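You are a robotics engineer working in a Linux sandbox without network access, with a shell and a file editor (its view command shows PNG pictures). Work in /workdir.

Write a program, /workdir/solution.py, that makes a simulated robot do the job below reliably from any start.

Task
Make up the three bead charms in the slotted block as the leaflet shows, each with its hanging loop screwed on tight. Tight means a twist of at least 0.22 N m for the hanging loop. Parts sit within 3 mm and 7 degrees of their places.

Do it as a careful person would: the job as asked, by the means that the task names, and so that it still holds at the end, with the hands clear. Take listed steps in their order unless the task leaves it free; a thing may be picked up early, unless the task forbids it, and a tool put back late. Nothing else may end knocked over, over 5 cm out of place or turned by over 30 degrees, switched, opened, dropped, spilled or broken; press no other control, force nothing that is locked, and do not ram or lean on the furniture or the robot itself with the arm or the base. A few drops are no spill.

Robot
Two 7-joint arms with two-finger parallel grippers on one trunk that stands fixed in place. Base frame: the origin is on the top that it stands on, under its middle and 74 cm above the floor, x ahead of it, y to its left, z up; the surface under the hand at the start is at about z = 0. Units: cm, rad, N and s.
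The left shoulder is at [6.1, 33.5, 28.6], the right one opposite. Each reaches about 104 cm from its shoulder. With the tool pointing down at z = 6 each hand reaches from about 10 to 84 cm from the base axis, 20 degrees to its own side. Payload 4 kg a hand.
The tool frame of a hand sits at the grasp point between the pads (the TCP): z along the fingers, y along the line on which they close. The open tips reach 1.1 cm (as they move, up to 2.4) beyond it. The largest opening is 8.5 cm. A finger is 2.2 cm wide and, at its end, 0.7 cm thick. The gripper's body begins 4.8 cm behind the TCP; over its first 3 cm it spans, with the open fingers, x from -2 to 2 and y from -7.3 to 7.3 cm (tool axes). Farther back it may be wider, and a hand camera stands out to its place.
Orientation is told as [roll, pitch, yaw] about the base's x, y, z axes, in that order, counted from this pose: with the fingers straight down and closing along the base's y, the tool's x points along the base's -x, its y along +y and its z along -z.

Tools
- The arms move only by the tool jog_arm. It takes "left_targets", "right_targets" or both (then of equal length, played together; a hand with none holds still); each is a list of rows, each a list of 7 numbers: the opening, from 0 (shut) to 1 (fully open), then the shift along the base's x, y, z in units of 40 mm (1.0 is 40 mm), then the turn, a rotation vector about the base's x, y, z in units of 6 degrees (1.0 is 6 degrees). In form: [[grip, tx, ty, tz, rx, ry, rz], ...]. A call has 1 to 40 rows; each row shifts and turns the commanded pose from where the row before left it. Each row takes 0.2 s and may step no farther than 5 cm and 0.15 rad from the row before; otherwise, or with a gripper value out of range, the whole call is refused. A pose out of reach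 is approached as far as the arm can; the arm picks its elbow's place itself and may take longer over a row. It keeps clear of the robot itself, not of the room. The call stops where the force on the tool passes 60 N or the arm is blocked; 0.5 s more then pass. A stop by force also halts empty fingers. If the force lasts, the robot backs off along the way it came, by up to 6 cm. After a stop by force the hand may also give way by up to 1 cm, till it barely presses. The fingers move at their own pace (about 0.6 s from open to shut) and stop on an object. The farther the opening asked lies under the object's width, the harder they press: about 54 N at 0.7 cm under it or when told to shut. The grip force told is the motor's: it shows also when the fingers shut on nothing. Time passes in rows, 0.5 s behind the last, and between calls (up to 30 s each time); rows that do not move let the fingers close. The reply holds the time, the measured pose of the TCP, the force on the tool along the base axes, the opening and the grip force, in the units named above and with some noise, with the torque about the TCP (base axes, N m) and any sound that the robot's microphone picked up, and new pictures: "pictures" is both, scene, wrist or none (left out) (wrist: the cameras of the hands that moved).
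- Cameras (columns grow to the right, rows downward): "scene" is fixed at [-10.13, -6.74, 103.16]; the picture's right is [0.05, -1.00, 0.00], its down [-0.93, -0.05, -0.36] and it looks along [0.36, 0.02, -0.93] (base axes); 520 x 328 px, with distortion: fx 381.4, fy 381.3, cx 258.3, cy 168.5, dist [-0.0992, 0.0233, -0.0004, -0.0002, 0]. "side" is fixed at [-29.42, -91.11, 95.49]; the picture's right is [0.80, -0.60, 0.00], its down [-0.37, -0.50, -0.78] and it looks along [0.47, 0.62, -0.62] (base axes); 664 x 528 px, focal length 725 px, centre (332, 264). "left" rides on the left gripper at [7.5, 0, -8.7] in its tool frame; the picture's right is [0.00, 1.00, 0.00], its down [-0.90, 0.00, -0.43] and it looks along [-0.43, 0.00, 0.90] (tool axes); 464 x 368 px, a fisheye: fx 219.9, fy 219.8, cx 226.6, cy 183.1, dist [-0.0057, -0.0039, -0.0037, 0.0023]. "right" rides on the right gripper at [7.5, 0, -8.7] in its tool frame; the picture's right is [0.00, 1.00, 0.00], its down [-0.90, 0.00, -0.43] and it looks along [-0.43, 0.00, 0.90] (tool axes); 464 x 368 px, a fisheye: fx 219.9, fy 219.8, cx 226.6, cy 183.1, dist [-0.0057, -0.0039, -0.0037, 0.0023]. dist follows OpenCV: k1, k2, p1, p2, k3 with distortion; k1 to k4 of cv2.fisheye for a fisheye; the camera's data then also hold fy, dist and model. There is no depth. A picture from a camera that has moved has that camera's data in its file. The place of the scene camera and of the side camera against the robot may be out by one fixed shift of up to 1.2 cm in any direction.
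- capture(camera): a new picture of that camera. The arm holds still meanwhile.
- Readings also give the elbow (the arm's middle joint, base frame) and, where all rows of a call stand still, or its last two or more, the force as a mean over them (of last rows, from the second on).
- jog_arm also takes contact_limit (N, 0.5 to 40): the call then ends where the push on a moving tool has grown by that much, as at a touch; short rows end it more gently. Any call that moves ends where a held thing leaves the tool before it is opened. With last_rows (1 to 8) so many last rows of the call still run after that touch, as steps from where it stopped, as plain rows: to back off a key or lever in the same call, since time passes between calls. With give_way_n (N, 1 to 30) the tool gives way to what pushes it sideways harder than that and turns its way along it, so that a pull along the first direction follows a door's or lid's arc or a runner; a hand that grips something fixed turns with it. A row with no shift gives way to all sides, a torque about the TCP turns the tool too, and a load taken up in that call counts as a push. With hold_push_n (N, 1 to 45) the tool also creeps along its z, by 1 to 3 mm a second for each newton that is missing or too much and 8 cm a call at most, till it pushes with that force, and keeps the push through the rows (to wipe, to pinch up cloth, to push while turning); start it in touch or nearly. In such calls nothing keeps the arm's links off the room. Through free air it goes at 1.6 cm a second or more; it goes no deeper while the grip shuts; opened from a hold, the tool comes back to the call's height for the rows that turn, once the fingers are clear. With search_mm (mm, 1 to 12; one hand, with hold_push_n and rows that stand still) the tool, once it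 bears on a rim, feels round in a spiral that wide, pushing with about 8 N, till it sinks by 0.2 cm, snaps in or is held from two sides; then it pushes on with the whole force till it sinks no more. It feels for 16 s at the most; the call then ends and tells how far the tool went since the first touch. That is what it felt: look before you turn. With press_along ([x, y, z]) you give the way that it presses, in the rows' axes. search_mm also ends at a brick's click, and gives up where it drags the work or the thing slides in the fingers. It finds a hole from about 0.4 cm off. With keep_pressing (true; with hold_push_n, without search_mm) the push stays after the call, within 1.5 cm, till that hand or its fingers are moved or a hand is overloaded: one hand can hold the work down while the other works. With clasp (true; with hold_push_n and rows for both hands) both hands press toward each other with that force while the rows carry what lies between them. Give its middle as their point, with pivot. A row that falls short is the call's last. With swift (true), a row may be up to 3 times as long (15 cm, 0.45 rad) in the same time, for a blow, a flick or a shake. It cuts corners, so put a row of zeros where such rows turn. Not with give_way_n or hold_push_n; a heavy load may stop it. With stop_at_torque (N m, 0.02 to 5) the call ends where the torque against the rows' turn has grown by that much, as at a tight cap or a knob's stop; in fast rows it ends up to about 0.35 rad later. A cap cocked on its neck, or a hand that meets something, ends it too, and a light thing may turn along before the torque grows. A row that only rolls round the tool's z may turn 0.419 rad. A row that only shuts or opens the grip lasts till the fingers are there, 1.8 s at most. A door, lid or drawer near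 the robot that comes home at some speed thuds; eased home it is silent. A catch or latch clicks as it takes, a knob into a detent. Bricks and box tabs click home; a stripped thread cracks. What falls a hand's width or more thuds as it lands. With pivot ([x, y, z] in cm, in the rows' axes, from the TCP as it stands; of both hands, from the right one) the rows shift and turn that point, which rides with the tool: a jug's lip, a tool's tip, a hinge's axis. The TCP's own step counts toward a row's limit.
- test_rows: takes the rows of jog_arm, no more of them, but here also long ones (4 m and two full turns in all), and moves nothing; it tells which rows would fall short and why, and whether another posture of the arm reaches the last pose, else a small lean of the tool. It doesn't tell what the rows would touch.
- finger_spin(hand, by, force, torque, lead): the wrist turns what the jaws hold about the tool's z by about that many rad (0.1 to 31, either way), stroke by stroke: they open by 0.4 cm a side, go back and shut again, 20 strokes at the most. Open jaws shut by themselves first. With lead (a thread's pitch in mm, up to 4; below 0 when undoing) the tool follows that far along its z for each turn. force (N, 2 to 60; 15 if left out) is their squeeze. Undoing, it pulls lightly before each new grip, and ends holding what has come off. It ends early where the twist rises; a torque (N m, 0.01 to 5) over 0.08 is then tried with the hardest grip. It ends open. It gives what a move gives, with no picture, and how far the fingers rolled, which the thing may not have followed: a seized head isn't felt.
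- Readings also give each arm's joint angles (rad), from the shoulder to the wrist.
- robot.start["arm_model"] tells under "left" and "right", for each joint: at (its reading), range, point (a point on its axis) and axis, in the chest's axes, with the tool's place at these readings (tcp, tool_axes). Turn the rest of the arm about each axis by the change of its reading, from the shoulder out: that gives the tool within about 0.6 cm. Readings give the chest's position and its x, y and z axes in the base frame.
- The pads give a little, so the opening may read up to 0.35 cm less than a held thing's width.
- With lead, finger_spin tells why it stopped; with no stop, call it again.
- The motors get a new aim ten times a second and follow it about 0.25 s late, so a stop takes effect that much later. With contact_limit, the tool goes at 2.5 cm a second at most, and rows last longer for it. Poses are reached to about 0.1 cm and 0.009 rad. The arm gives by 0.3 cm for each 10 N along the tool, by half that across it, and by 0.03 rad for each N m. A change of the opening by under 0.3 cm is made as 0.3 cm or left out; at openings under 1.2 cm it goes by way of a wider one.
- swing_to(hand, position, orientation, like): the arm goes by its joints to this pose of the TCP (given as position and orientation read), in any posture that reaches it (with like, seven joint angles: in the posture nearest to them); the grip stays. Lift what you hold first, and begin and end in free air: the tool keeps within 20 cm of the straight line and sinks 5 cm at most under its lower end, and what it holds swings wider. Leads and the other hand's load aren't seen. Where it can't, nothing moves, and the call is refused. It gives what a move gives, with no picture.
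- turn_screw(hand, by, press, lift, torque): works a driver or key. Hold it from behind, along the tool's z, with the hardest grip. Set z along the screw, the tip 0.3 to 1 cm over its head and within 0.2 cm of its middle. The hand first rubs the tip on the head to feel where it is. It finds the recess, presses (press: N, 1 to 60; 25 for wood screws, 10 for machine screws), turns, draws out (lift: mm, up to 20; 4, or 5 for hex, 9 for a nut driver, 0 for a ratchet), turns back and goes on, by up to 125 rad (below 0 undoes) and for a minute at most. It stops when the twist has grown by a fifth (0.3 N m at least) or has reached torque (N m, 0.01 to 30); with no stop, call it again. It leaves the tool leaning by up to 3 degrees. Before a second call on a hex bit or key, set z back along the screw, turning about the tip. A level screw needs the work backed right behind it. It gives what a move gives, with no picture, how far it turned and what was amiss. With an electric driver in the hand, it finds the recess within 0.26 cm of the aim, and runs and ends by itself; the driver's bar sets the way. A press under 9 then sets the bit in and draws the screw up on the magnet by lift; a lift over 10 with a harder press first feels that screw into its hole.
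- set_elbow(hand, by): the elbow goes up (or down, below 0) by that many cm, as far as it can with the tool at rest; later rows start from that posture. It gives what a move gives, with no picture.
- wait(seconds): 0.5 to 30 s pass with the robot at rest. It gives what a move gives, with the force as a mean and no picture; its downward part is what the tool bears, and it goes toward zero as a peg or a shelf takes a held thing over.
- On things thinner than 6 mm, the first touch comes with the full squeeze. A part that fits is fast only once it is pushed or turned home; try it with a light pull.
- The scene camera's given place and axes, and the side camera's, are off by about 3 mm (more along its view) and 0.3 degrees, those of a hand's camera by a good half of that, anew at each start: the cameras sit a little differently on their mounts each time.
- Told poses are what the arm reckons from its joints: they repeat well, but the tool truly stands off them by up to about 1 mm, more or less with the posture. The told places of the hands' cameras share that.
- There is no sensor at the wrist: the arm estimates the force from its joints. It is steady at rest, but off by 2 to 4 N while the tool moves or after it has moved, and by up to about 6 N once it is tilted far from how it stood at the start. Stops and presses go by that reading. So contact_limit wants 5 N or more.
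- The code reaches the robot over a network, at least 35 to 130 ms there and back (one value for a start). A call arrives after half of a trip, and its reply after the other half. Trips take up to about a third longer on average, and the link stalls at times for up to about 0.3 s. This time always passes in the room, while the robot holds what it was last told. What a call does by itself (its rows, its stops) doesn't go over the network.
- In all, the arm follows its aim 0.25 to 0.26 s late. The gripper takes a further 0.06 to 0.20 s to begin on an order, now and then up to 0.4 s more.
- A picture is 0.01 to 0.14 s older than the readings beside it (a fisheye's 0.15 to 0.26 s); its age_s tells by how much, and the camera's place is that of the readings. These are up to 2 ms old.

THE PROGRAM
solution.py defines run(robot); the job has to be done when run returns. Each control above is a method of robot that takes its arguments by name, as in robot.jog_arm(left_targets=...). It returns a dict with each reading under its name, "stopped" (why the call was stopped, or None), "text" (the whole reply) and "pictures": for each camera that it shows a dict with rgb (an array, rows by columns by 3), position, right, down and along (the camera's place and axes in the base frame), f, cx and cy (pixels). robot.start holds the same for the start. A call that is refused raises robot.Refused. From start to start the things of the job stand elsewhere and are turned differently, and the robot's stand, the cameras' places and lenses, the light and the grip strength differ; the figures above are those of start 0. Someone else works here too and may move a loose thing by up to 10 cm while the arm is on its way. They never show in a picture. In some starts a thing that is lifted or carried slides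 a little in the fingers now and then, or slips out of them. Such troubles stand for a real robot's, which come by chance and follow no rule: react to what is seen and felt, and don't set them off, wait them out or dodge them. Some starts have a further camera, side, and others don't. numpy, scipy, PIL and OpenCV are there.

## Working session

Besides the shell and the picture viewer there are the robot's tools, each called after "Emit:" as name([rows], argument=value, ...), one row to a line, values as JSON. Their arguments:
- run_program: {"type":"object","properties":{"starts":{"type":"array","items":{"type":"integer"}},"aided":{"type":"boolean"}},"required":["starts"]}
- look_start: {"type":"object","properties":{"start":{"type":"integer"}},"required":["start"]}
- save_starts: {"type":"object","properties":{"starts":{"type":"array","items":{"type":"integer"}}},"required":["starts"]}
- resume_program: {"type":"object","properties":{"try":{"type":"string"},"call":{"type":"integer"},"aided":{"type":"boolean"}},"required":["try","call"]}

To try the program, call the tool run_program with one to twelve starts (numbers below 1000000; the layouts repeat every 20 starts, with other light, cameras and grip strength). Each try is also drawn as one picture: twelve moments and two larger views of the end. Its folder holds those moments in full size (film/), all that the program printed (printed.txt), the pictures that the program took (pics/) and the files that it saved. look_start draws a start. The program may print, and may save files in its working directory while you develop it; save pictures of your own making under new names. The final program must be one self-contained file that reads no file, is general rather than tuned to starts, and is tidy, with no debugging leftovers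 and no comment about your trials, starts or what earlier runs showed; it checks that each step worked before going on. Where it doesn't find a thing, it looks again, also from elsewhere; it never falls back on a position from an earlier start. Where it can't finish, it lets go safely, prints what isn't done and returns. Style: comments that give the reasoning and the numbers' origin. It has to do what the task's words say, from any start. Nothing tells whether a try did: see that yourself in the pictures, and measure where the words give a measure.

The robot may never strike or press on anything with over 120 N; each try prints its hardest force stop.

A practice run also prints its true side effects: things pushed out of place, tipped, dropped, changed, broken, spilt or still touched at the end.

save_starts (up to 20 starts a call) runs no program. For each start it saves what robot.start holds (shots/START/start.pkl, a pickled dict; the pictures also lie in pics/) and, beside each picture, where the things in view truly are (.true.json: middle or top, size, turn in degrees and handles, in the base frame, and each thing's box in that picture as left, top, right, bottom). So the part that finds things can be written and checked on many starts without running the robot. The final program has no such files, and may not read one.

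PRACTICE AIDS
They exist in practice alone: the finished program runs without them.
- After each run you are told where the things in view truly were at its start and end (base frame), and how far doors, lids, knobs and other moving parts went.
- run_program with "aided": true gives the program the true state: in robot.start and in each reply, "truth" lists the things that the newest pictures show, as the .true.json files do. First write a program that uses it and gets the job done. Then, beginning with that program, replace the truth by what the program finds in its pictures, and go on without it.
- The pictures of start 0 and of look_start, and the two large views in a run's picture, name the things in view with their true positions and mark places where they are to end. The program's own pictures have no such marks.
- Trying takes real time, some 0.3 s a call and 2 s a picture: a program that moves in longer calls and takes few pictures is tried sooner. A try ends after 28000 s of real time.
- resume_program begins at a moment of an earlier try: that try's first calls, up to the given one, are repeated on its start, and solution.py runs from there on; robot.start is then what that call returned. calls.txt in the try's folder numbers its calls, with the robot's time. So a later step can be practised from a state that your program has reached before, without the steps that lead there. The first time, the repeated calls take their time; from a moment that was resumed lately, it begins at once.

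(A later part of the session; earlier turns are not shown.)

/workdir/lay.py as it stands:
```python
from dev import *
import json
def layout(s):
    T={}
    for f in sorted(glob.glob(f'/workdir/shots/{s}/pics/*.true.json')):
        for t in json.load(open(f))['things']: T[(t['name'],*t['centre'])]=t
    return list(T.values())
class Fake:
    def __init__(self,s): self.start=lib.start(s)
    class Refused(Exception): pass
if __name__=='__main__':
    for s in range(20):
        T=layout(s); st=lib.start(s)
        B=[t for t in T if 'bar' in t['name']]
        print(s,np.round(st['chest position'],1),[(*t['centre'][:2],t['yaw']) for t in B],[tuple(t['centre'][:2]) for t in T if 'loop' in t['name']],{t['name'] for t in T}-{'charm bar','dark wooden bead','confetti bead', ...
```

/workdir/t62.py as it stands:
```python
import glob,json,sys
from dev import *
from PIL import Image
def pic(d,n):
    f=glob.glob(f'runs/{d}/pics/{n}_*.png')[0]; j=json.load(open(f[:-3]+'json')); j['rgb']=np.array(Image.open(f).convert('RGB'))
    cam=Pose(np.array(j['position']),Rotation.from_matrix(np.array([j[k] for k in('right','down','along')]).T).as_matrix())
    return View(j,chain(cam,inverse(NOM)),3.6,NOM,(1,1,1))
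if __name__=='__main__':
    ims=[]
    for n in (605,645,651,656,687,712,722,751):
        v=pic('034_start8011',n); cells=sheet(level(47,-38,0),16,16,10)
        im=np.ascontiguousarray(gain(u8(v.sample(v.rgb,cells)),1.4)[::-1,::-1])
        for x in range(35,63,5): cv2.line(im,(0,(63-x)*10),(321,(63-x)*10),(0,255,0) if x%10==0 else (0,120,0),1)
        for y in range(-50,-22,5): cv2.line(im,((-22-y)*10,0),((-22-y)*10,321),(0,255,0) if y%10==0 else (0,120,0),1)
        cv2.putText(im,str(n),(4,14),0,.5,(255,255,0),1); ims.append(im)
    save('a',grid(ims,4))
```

View /workdir/v/a.png

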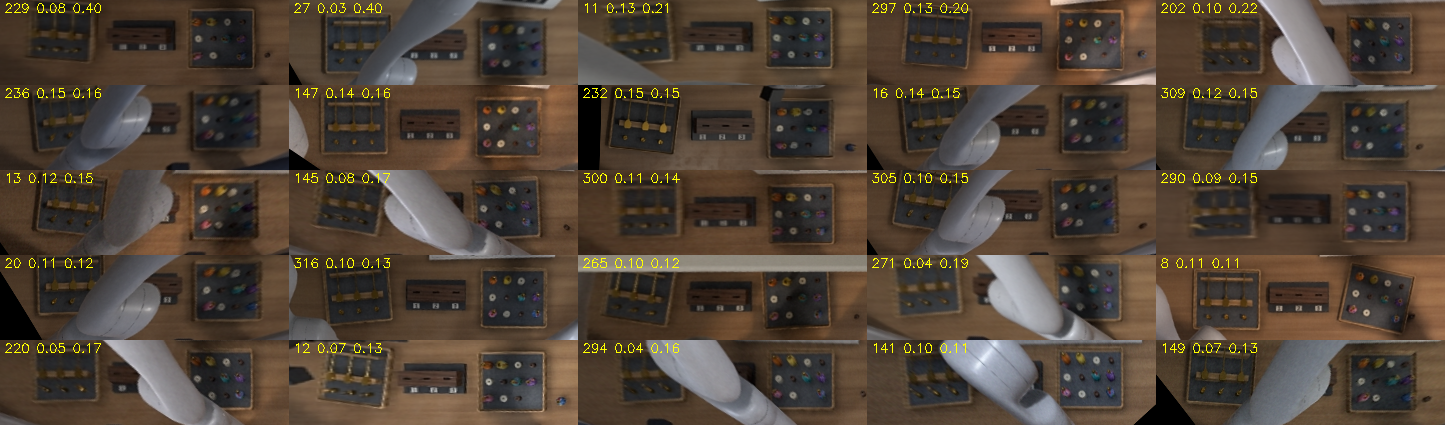

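```bash
cd /workdir && ls && wc -l src/* && cat t74.py && cat t73.py && cat t69.py
```

```text
__pycache__
axes.pkl
axes.py
b2.sh
base.py
brief.sh
c1.py
cal013.pkl
col.pkl
dev.py
e1.py
e2.py
e3.py
e4.py
e5.py
e6.py
e7.py
e8.py
e9.py
ed.py
edges.pkl
ends.py
ex
gr.py
gt.py
kin.py
lay.py
lib.py
mk.sh
mkres.py
newaxis.py
pd.py
pics
rolls.py
runs
shots
sol_032.py
sol_033.py
sol_036.py
solution.py
src
src_030
src_031
src_032
src_033
src_old
start0
t.py
t1.py
t10.py
t11.py
t12.py
t13.py
t14.py
t15.py
t16.py
t17.py
t18.py
t19.py
t2.py
t20.py
t21.py
t22.py
t23.py
t24.py
t25.py
t26.py
t27.py
t28.py
t29.py
t3.py
t30.py
t31.py
t32.py
t33.py
t34.py
t35.py
t36.py
t37.py
t38.py
t39.py
t4.py
t40.py
t41.py
t42.py
t43.py
t44.py
t45.py
t46.py
t47.py
t48.py
t49.py
t5.py
t50.py
t51.out
t51.py
t52.py
t53.py
t54.py
t55.py
t56.py
t57.py
t58.py
t59.py
t6.py
t60.py
t61.py
t62.py
t63.py
t64.py
t65.py
t66.py
t66r.out
t67.py
t68.py
t69.py
t7.py
t70.py
t71.py
t72.py
t73.py
t74.py
t8.py
t9.py
v
x1.py
x2.py
x3.py
x4.py
  155 src/00_head.py
  137 src/10_view.py
   74 src/20_block.py
  182 src/30_brass.py
  150 src/40_beads.py
  189 src/50_arm.py
  201 src/60_bench.py
  401 src/65_fetch.py
  255 src/70_job.py
  110 src/90_dev.py
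 1854 total
from dev import *
ims=[]
for d in ('037_start297','037_start265','037_start218'):
    V=[v for v in views(d) if 'view_from' in v.who]
    for v in [V[i] for i in (0,2,5,7,9)]:
        l=np.log(cv2.GaussianBlur(v.rgb,(0,0),1.5)+12); t=l[...,0]-l[...,2]
        c=cv2.applyColorMap(u8((t+0.35)*230),cv2.COLORMAP_TURBO)[...,::-1]*(v.clear[...,None]>0)
        ims.append(cv2.resize(np.vstack([u8(v.rgb)[:300],u8(c)[:300]]),None,fx=.62,fy=.62,interpolation=cv2.INTER_AREA))
        cv2.putText(ims[-1],d[9:],(4,14),0,.5,(255,255,0),1)
    print(d,V[0].rgb[100,200]/V[0].raw[100,200])
save('a',grid(ims,5))
# bead detection in the first wide view of each try, with the light's tint shifted
from t69 import *
from lay import layout
import collections, multiprocessing as mp
NAMES={(-6.5,-18.8):'pink',(4.5,-18.8):'orange',(4.5,-23.6):'yellow',(-1,-28.4):'teal',(-1,-33.2):'purple',(-6.5,-33.2):'blue'}
def truth(s):
    b=BL[s]; out=[]
    for t in layout(s):
        c=np.array(t['centre'][:2])
        if 'dark' in t['name']: out.append(('dark',c))
        if 'spacer' in t['name']: out.append(('spacer',c))
        if 'confetti' in t['name']: out.append((NAMES[min(NAMES,key=lambda k:np.hypot(*(c-b-k)))],c))
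    return out
def shift(v,w,d): v.rgb=v.raw.astype(np.float32)*np.float32(w*np.exp([d*.6,0,-d*.6]))   # the +12 in the logs takes a sixth off
DS=(-.25,-.15,0,.15,.25)
def one(d):
    v,w,b,_,_=first_wide(d); T=truth(layout_of(d)); res={}
    for ds in DS:
        shift(v,w,ds); seen=spot_beads(v,b.at+(-1,-25,0),14); c=collections.Counter(); st=collections.defaultdict(list)
        for name,at in T:
            if np.abs(at-b.at[:2]-(-1,-25)).max()>12: continue
            hit=[s for s in seen if s.name==name and apart(s.at,at)<1]
            c['miss '+name]+=not hit; st[name].append(hit[0].strength if hit else 0)
            if hit and name=='dark':
                g=Ground(v,[drum(.8,0,0)],level(*hit[0].at[:2],1),b); c['floor']+=g.floor!=0.5 and np.abs(at-b.at[:2]-(-1,-25.5)).max()<9
        for s in seen:
            if not any(n==s.name and apart(s.at,at)<1 for n,at in T) and s.at[0]-b.at[0]<10.5: c['false '+s.name]+=1
        res[ds]=(c,dict(st))
    return res
if __name__=='__main__':
    D=[d for d in tries() if '147' not in d]
    with mp.Pool(2) as p: R=p.map(one,D)
    for ds in DS:
        c=sum((r[ds][0] for r in R),collections.Counter()); print(ds,dict(c))
        print('     5% strength',{n:round(float(np.percentile(sum((r[ds][1].get(n,[]) for r in R),[]),5)),2) for n in ['dark','spacer',*COLOURS]})
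# spacer tint and other colour measures over all whole tries
from dev import *
from t62 import pic
from t63 import BL
import json,re
def nums(d,side): return sorted((f.split('/')[-1].split('_')[0] for f in glob.glob(f'runs/{d}/pics/*_{side}.png')),key=int)[1:]
def tries(): return [os.path.basename(d) for r in ('032','033','034','036') for d in sorted(glob.glob(f'runs/{r}_*'))]
import os
def layout_of(d): return int(d.split('start')[1])%20
def first_wide(d):
    b=level(*BL[layout_of(d)],0); ns=nums(d,'right'); v0=pic(d,ns[0])
    px=measure_marks(v0,b,1.3); b2=adjust([(v0,px)],b,NOM,True)[0]; w=white_of(v0,b2)
    for n in ns[4:]:
        v=pic(d,n)
        if v.camera.at[2]>22: v.rgb=v.rgb*np.float32(w); return v,w,b,v0,b2
if __name__=='__main__':
  for d in tries():
    v,w,b,v0,b2=first_wide(d); T=json.load(open(f'shots/{layout_of(d)}/pics/000_scene.true.json'))['things']
    from lay import layout
    out=[]
    for t in layout(layout_of(d)):
        if 'spacer' in t['name']:
            c=np.array(t['centre'],float); c[2]=1.3
            rgb=v.sample(v.rgb,sheet(level(*c),0.9,0.9,8)); l=np.log(rgb+12); m=l[...,1]>np.percentile(l[...,1],40)
            out.append((round(float((l[...,0]-l[...,2])[m].mean()),2),round(float((l[...,1]-l[...,2])[m].mean()),2)))
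    lab=v0.sample(v0.raw.astype(np.float32),sheet(chain(b2,level(*MARKS[1][0])),0.6,0.8,10)).reshape(-1,3)
    print(d[:3],d[9:],w,np.percentile(lab,75,axis=0).round(),out,'mat',np.median(v.sample(np.log(v.rgb[...,0]+12)-np.log(v.rgb[...,2]+12),sheet(level(b.at[0]-1,b.at[1]-26,0.5),6,7,3))).round(2))
```

```bash
cd /workdir && cat src/00_head.py src/10_view.py src/40_beads.py
```

```text
"""Makes up three bead charms in the slotted block and screws their hanging loops on.

Lengths are in cm and angles in degrees unless a name says otherwise. Everything is found
with the two hand cameras. The left hand does the bars and the loops, the right hand the beads.
"""
import contextlib
import itertools
from collections import namedtuple
from functools import partial

import cv2
import numpy as np
from scipy.optimize import least_squares
from scipy.spatial.transform import Rotation

X, Y, Z = np.eye(3)

# ---------------------------------------------------------------- the kit, as measured

# The block's frame lies on the table under the middle slot, with x away from the labels.
SLOT_Y = (6.5, 0.0, -6.5)           # slots 1, 2 and 3
BLOCK_SIZE, BLOCK_TOP = (5.0, 19.0), 2.6
SLOT_SIZE, SLOT_FLOOR = (0.55, 2.3), 0.8
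LABEL_SIZE, LABEL_X, LABEL_Z = (1.6, 2.0), -3.8, 0.87
TRAY_FLOOR = 0.5
LOOSE_TOP = 3.6                     # finger tips at this height pass over the block and all loose parts
LEAFLET_Y = (-57, 6)                # the leaflet, 42 cm wide, stands somewhere in this span; the table ends at -77

# A bar's frame lies in the end of its paddle, with z along the rod and y across the paddle.
BAR_LENGTH, COLLAR_TOP, ROD_RADIUS = 11.0, 3.0, 0.175
RAIL_Z = 2.2                        # height of a bar's axis on the tray's rails
ROD_TIP = SLOT_FLOOR + BAR_LENGTH

# A bead's frame lies in its middle and a loop's in the middle of its barrel, with z along the hole.
Part = namedtuple('Part', 'width height hole')
BIG, DARK, SPACER, LOOP = Part(2.7, 2.5, 0.7), Part(1.6, 1.4, 0.55), Part(2.2, 0.9, 0.55), Part(1.4, 1.2, 0.35)
# For each big bead: its range of hues, the saturation that sets it off from the bluish mat or the
# orange wood, and the least share of its outline that has this colour (the rest is flecks and eyelet).
COLOURS = {'orange': (10, 35, 0.66, 0.28), 'yellow': (39, 65, 0.48, 0.42), 'teal': (150, 198, 0.30, 0.13),
           'blue': (203, 245, 0.33, 0.09), 'purple': (255, 305, 0.28, 0.16), 'pink': (315, 358, 0.24, 0.20)}
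PARTS = {'dark': DARK, 'spacer': SPACER, 'loop': LOOP, **{colour: BIG for colour in COLOURS}}
RING_MIDDLE, RING_THICKNESS = 1.25, 0.4
THREAD_TURN, THREAD_LEAD = 6 * 360, 0.05    # from where a loop takes on the rod to where it is home; cm a turn
LOOP_HOME = 11.95                   # the height of its barrel's middle then
TIGHT = 0.22                        # N m

# The leaflet's steps 2 to 7, each for slots 1, 2 and 3.
STEPS = (('bar', 'bar', 'bar'), ('dark', 'dark', 'dark'), ('pink', 'yellow', 'teal'),
         ('spacer', 'spacer', 'spacer'), ('blue', 'purple', 'orange'), ('loop', 'loop', 'loop'))


class Setback(Exception):
    """A try that did not work; the step can be begun again."""


class Slipped(Setback):
    """What the hand held has left it."""


class Astray(Setback):
    """A part was not taken by its place, which may therefore not be where it was."""


class Trouble(Exception):
    """A step that cannot be done."""


# ---------------------------------------------------------------- geometry

Pose = namedtuple('Pose', 'at axes')    # a place, and the frame's axes as columns


def turn(axis, degrees):
    return Rotation.from_rotvec(np.radians(degrees) * np.asarray(axis, float)).as_matrix()


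def tool_axes(yaw, pitch=0.0, roll=0.0):
    """With a pitch below 0 the fingers point away from the camera's side."""
    return turn(Z, yaw) @ turn(Y, pitch) @ turn(X, roll) @ np.diag([-1.0, 1.0, -1.0])


def tool_angles(axes):
    return Rotation.from_matrix(axes @ np.diag([-1.0, 1.0, -1.0])).as_euler('ZYX', degrees=True)


def chain(outer, inner):
    return Pose(outer.at + outer.axes @ inner.at, outer.axes @ inner.axes)


def inverse(pose):
    return Pose(-pose.axes.T @ pose.at, pose.axes.T)


def shifted(pose, by):
    return Pose(pose.at + by, pose.axes)


def at_height(pose, z):
    """The pose, raised to z if it is lower."""
    return shifted(pose, Z * max(0.0, z - pose.at[2]))


def level(x, y, z, yaw=0.0):
    return Pose(np.array([x, y, z], float), turn(Z, yaw))


def pointing(at, axis):
    """A pose with its z along an axis and its y level."""
    return Pose(np.asarray(at, float), turn(Z, heading(axis)) @ turn(Y, angle_between(Z, axis)))


def between(a, b, share):
    rotation = Rotation.from_matrix(b.axes @ a.axes.T).as_rotvec()
    return Pose(a.at + share * (b.at - a.at), Rotation.from_rotvec(share * rotation).as_matrix() @ a.axes)


def degrees_apart(a, b):
    return np.degrees(Rotation.from_matrix(a.axes @ b.axes.T).magnitude())


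def points_of(pose, points):
    return pose.at + np.asarray(points, float) @ pose.axes.T


def heading(vector):
    return np.degrees(np.arctan2(vector[1], vector[0]))


def wrap(degrees, period=360.0):
    return (degrees + period / 2) % period - period / 2


def angle_between(a, b):
    return np.degrees(np.arctan2(np.linalg.norm(np.cross(a, b)), np.dot(a, b)))


def apart(a, b):
    """The level distance between two places."""
    return np.hypot(a[0] - b[0], a[1] - b[1])


def box(xs, ys, zs):
    return np.array([(x, y, z) for x in xs for y in ys for z in zs], float)


def drum(radius, low, high, sides=12):
    turns = np.linspace(0, 2 * np.pi, sides, endpoint=False)
    return np.array([(radius * np.cos(t), radius * np.sin(t), z) for t in turns for z in (low, high)])


def finger_reach(opening):
    """How far the finger tips stand out beyond the TCP: 2.4 when shut, 1.1 when fully open."""
    return 2.4 - 1.3 * (opening / 8.5) ** 2.4


# ---------------------------------------------------------------- pictures

def gripper_shape(opening):
    """The gripper as its own camera sees it. A shape is a list of convex pieces, each given by its corners."""
    half, tip = opening / 2, finger_reach(opening)
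    body = np.vstack([box((-2, 2.2), (-3.2, 3.2), (-4.6,)), box((-3.5, 3.5), (-3.8, 3.8), (-7.5,))])
    pad = box((-1.15, 1.15), (half - 0.05, half + 0.75), (tip - 4.2, tip))
    finger = box((-0.9, 0.9), (half + 0.5, half + 1.5), (tip - 4.2, tip - 1.6))
    links = np.vstack([box((-1.6, 1.6), (half, half + 2.4), (tip - 4.2,)), box((-1.6, 1.6), (1.0, 7.3), (-7.0,)),
                       box((-1.6, 1.6), (5.0 + half / 2,), (-4.9,))])
    return [body] + [piece * (1, side, 1) for piece in (pad, finger, links) for side in (-1, 1)]


class View:
    """A hand camera's picture, with the hand's pose and the camera's mount on the hand."""

    def __init__(self, picture, hand, opening, mount, white):
        self.raw = picture['rgb']
        self.rgb = self.raw.astype(np.float32) * np.float32(white)
        self.focal = np.array([picture['f'], picture['fy']])
        self.centre = np.array([picture['cx'], picture['cy']])
        self.dist = picture['dist']
        self.hand, self.camera = hand, chain(hand, mount)
        # 1 where the picture shows the table; 0 outside the lens's circle and on what hides it.
        rows, columns = np.indices(self.raw.shape[:2])
        self.clear = np.float32((np.hypot(columns - self.centre[0], rows - self.centre[1]) < 224) & (rows < 330))
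        self.hide(gripper_shape(opening), hand)

    def project(self, points, camera=None):
        camera = camera or self.camera
        local = (np.asarray(points, float) - camera.at) @ camera.axes
        radius = np.maximum(np.hypot(local[..., 0], local[..., 1]), 1e-9)
        angle = np.arctan2(radius, local[..., 2])
        bent = angle * np.polyval([*self.dist[::-1], 1.0], np.minimum(angle, 1.2) ** 2)
        return local[..., :2] * (bent / radius)[..., None] * self.focal + self.centre

    def cover(self, shape, pose):
        """1 where a shape is in the picture, and 0 elsewhere."""
        mask = np.zeros_like(self.clear)
        for piece in shape:
            outline = cv2.convexHull(self.project(points_of(pose, piece)).astype(np.float32))
            cv2.fillConvexPoly(mask, np.round(outline).astype(np.int32), 1)
        return mask

    def hide(self, shape, pose):
        self.clear *= 1 - self.cover(shape, pose)

    def sample(self, image, points):
        pixels = self.project(points).astype(np.float32)
        return cv2.remap(image, pixels[..., 0], pixels[..., 1], cv2.INTER_LINEAR)

    def grey(self):
        return self.rgb.mean(2)

    def colours(self):
        """The log of red, green and blue, with shadows counting for less than changes of colour."""
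        shade = np.log(self.rgb + 12)
        return shade - 0.7 * shade.mean(2, keepdims=True)

    def brass(self):
        """How much each pixel looks like brass: about 1 on it, 0.35 on wood and 0 on grey."""
        _, green, blue = cv2.split(cv2.GaussianBlur(self.rgb, (0, 0), 0.6))
        glint = self.raw[..., :2].min(2) > 235      # burnt out, so without a colour of its own
        return np.where(glint, 1.0, 1.7 * (green - blue) / (green + blue + 12)).astype(np.float32)


def sheet(pose, half_x, half_y, per_cm):
    """A grid of points on the x-y plane of a pose, to see a picture as from straight above it."""
    xs, ys = (np.arange(-round(half * per_cm), round(half * per_cm) + 1) / per_cm for half in (half_x, half_y))
    return pose.at + xs[:, None, None] * pose.axes[:, 0] + ys[None, :, None] * pose.axes[:, 1]


def edge_kernel(outside, band):
    """Inside less outside along an outline; `outside` is each cell's signed distance from it."""
    return balanced(-outside * np.exp(-0.5 * (outside / band) ** 2))


def balanced(kernel):
    return np.where(kernel > 0, kernel / kernel.clip(0).sum(), kernel / (-kernel).clip(0).sum()).astype(np.float32)


def from_rectangle(size):
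    return lambda cells: np.max(np.abs(cells[..., :2]) - np.array(size) / 2, axis=-1)


def from_circle(width):
    return lambda cells: np.hypot(cells[..., 0], cells[..., 1]) - width / 2


def centre_on(view, image, guess, outline, half, play, band=0.08):
    """Shifts an outline in the plane of `guess` to where the image is brightest inside it against
    outside. Returns that place and the contrast there, which is 0 if the place is not in sight."""
    per_cm, half = 25, np.asarray(half) + 3 * band
    kernel = edge_kernel(outline(sheet(level(0, 0, 0), *half, per_cm)), band)
    cells = sheet(guess, *(half + play), per_cm)
    score = cv2.matchTemplate(view.sample(image, cells), kernel, cv2.TM_CCORR)
    hidden = cv2.matchTemplate(1 - view.sample(view.clear, cells), np.abs(kernel), cv2.TM_CCORR)
    i, j = np.unravel_index(np.where(hidden < 0.02, score, -np.inf).argmax(), score.shape)
    if not (0 < i < score.shape[0] - 1 and 0 < j < score.shape[1] - 1):
        return guess.at, 0.0
    shift = np.array([i + vertex(*score[i - 1:i + 2, j]), j + vertex(*score[i, j - 1:j + 2])])
    shift = (shift - (np.array(score.shape) - 1) / 2) / per_cm
    return guess.at + guess.axes[:, :2] @ shift, float(score[i, j])


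def vertex(before, at, after):
    """Where the parabola through three even samples has its top, from the middle one."""
    return float(np.clip(0.5 * (before - after) / min(before - 2 * at + after, -1e-9), -0.5, 0.5))


def peaks(score, least, spacing):
    """The cells of a map's separate tops, the highest first."""
    score, found = score.copy(), []
    while score.max() > least and len(found) < 40:
        i, j = np.unravel_index(score.argmax(), score.shape)
        found.append((i, j))
        cv2.circle(score, (int(j), int(i)), int(spacing), float(least), -1)
    return found


def unevenness(view, cells):
    """How far the ground at these points is from being all of one colour: over 0.15 if something lies there."""
    pixels = view.sample(cv2.GaussianBlur(view.colours(), (0, 0), 1.0), cells).reshape(-1, 3)
    return float(np.percentile(np.linalg.norm(pixels - np.median(pixels, axis=0), axis=1), 96))


def change(before, after, place, half, shift=0.0):
    """How much the colours about a place differ between two views, with the place shifted in the second."""
    cells = sheet(level(*place), half, half, 15)
    return np.abs(after.sample(after.colours(), cells + shift) - before.sample(before.colours(), cells)).mean()


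def has_risen(before, after, place):
    """Whether what was at a place has gone up with the hand between two views, rather than stayed."""
    return change(before, after, place, 1.3, after.hand.at - before.hand.at) < change(before, after, place, 1.3)


# ---------------------------------------------------------------- finding the beads

Sighting = namedtuple('Sighting', 'at name strength')


def sectors(grid, count):
    """Masks that cut a grid about its middle like a cake."""
    number = np.floor(np.arctan2(grid[..., 1], grid[..., 0]) / (2 * np.pi) * count) % count
    return [number == k for k in range(count)]


def spot_beads(view, middle, half):
    """The beads that lie within `half` of a place, wherever their holes point."""
    per_cm = 8
    cells = sheet(level(*middle[:2], 1.3), half + 4, half + 4, per_cm)
    rgb, seen = view.sample(view.rgb, cells), view.sample(view.clear, cells)
    grid = sheet(level(0, 0, 0), 2.4, 2.4, per_cm)
    radius = np.linalg.norm(grid, axis=-1)

    def mean(image, mask):
        return cv2.filter2D(image, -1, np.float32(mask / mask.sum()))

    def tops(score, least, name):
        in_sight = mean(seen, radius < PARTS[name].width / 2 + 0.3) > 0.95
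        return [Sighting(cells[i, j], name, float(score[i, j] / least))
                for i, j in peaks(score * in_sight, least, 1.5 * per_cm)]

    def stands_out(image, bead):
        """By how much a disc exceeds its surroundings on nearly every side; an edge does so on half at most."""
        edge = bead.width / 2
        inner, outer = (radius > 0.45 * edge) & (radius < 0.9 * edge), (radius > edge + 0.1) & (radius < edge + 0.6)
        steps = [mean(image, inner & sector) - mean(image, outer & sector) for sector in sectors(grid, 10)]
        return np.sort(steps, axis=0)[1:4].mean(0)

    # The big beads are told by their colour.
    hue, saturation, value = cv2.split(cv2.cvtColor(cv2.GaussianBlur(rgb, (0, 0), 0.6), cv2.COLOR_RGB2HSV))
    saturation *= value / (value + 4)       # the hue of black is noise
    big = []
    for name, (low, high, rich, least) in COLOURS.items():
        match = np.clip(np.minimum(hue - low, high - hue) / 6 + 0.5, 0, 1)
        match *= np.clip((saturation - rich) / 0.1 + 0.5, 0, 1)
        big += tops(mean(match, radius < 1.4) - mean(match, (radius > 1.8) & (radius < 2.4)), least, name)

    # A spacer is white on any ground. A dark bead is browner than the mat, and has less green
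    # in its brown than the table, the rails and the brass have; shadows change neither.
    red, green, blue = cv2.split(np.log(rgb + 12))
    tint, ruddy = mean(red - blue, radius < 0.7), (red + blue) / 2 - green
    around = np.sort([mean(ruddy, (radius > 1.0) & (radius < 1.6) & sector) for sector in sectors(grid, 8)], axis=0)
    ruddy = mean(ruddy, radius < 0.7)
    brown = (tint > 0.08) & (tint < 0.6) & (ruddy > 0.025)
    small = tops(stands_out(blue, SPACER) * (np.abs(tint) < 0.25), 0.16, 'spacer')
    on_mat, on_wood = stands_out(red - blue, DARK) / 0.15, (ruddy - around[4:7].mean(0)) / 0.022
    small += tops(np.maximum(on_mat, on_wood) * brown, 1, 'dark')

    beads = []      # the big ones come first, as their flecks would pass for small ones
    for group in (big, small):
        for sighting in sorted(group, key=lambda s: -s.strength):
            if all(apart(sighting.at, other.at) > 0.42 * (PARTS[sighting.name].width + PARTS[other.name].width)
                   for other in beads):
                beads.append(sighting)
    return [bead for bead in beads if np.abs(bead.at - middle)[:2].max() <= half]


def find_outline(view, guess, bead):
    """The middle of a bead's round outline in the plane of `guess`, and the contrast along its faintest
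    stretch but one. The root makes every side count, so that a hard shadow does not draw it away."""
    per_cm, half, play = 20, bead.width / 2 + 0.3, 0.3      # spot_beads is good to 0.2 cm
    grid = sheet(level(0, 0, 0), half, half, per_cm)
    kernel = edge_kernel(from_circle(bead.width)(grid), 0.08)
    channels = cv2.split(view.sample(view.colours(), sheet(guess, half + play, half + play, per_cm)))
    edges = np.array([np.linalg.norm([cv2.matchTemplate(channel, balanced(kernel * sector), cv2.TM_CCORR)
                                      for channel in channels], axis=0) for sector in sectors(grid, 12)])
    i, j = np.unravel_index(np.sqrt(edges).sum(0).argmax(), edges.shape[1:])
    shift = (np.array([i, j]) - (edges.shape[1] - 1) / 2) / per_cm
    return guess.at + guess.axes[:, :2] @ shift, np.sort(edges[:, i, j])[1]


def find_hole(view, top, bead, play):
    """The middle of a bead's hole in the plane of `top`, and how much darker than its rim it is (0 to 1)."""
    shade = np.log(view.rgb[..., :2].mean(2) + 10)
    at, contrast = centre_on(view, -shade, top, from_circle(bead.hole), [bead.hole / 2] * 2, play, band=0.1)
    return at, 1 - np.exp(-contrast)


def hole_directions():
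    """Directions 3 degrees apart, from upright to level."""
    return np.array([turn(Z, bearing) @ turn(Y, tilt) @ Z for tilt in range(0, 91, 3)
                     for bearing in np.arange(0, 360, 3 / max(np.sin(np.radians(tilt)), 0.05))])


def mouths(view, middle, bead, axes):
    """For each direction of a bead's hole, how much the nearer end looks like its mouth: dark, in a
    lighter lip that on a big bead is a brass eyelet. A mouth in full view counts about 1, a fleck half that."""
    sight = (view.camera.at - middle) / np.linalg.norm(view.camera.at - middle)
    axes = axes * np.where(axes @ sight < 0, -1, 1)[:, None]
    across = np.cross(axes, sight + 1e-3)
    across /= np.linalg.norm(across, axis=1, keepdims=True)
    turns = np.linspace(0, 2 * np.pi, 12, endpoint=False)[None, :, None]
    spokes = across[:, None] * np.cos(turns) + np.cross(axes, across)[:, None] * np.sin(turns)

    def ring(image, radius, sunk=0.0):
        return view.sample(image, middle + (0.47 * bead.height - sunk) * axes[:, None] + radius * spokes)

    def all_round(steps):
        return np.sort(steps, axis=1)[:, 1:7].mean(1)

    red, green, blue = cv2.split(np.log(view.rgb + 12))
    lip = bead.hole / 2 + 0.17
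    score = all_round(ring(red + green, lip) - ring(red + green, 0.2 * bead.hole)) / 2
    if bead is BIG:
        gold = np.exp(-0.5 * ((red - green - 0.2) / 0.12) ** 2) * np.clip((green - blue - 0.15) / 0.4, 0, 1)
        score += 0.7 * all_round(ring(gold, lip) - ring(gold, 1.0, 0.35))
    return score.clip(0) * np.minimum(axes @ sight / 0.4, 1) * ring(view.clear, lip).min(1)


class Ground:
    """What a loose part lies on and how much room there is about it, from a view down on it."""
    PER_CM, HALF = 10, 7

    def __init__(self, view, shape, pose, block):
        self.corner = pose.at[:2] - self.HALF
        cells = sheet(level(*pose.at[:2], 1.0), self.HALF, self.HALF, self.PER_CM)
        aside = self.distance(view.sample(view.cover(shape, pose), cells) > 0.5)
        red, green, blue = cv2.split(view.sample(np.log(cv2.GaussianBlur(view.rgb, (0, 0), 1.2) + 12), cells))
        seen = (view.sample(view.clear, cells) > 0.99) & (aside > 0.3)
        near = (aside > 0.45) & (aside < 0.85)
        mat = seen & (np.abs(red - blue + 0.1) < 0.22)      # a bluish grey; wood has 30 % more red than blue
        on_mat = mat[near].mean() > 0.22
        # Things differ from the ground in colour or by being lighter; what is only darker is a shadow.
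        looks = np.dstack([red - blue, red + blue - 2 * green, green])
        tint, ruddy, light = cv2.split(looks - np.median(looks[near & (mat == on_mat)], axis=0))
        taken = seen & ((np.hypot(tint, ruddy) > 0.2) | (on_mat & (light > 0.7)))
        if not on_mat:      # a tray's rim is wood like the table, and 1 cm wide
            taken |= (self.distance(mat & (aside > 0.7)) < 1.0) & (aside > 0.05)
        x, y, _ = cv2.split(points_of(inverse(block), cells))
        over_block = (np.abs(x) < BLOCK_SIZE[0] / 2) & (np.abs(y) < BLOCK_SIZE[1] / 2)
        on_block = over_block[len(cells) // 2, len(cells) // 2]
        taken = np.zeros_like(taken) if on_block else taken | over_block
        self.floor = BLOCK_TOP if on_block else TRAY_FLOOR * on_mat
        self.map = np.minimum(self.distance(taken), self.HALF) - self.distance(~taken)

    def distance(self, mask):
        return cv2.distanceTransform(np.uint8(~mask), cv2.DIST_L2, 5) / self.PER_CM

    def room(self, points):
        """How far each point is from anything else; below 0 if it is over something."""
        cells = np.clip(np.round((points[:, :2] - self.corner) * self.PER_CM), 0, len(self.map) - 1).astype(int)
        return self.map[cells[:, 0], cells[:, 1]]
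```

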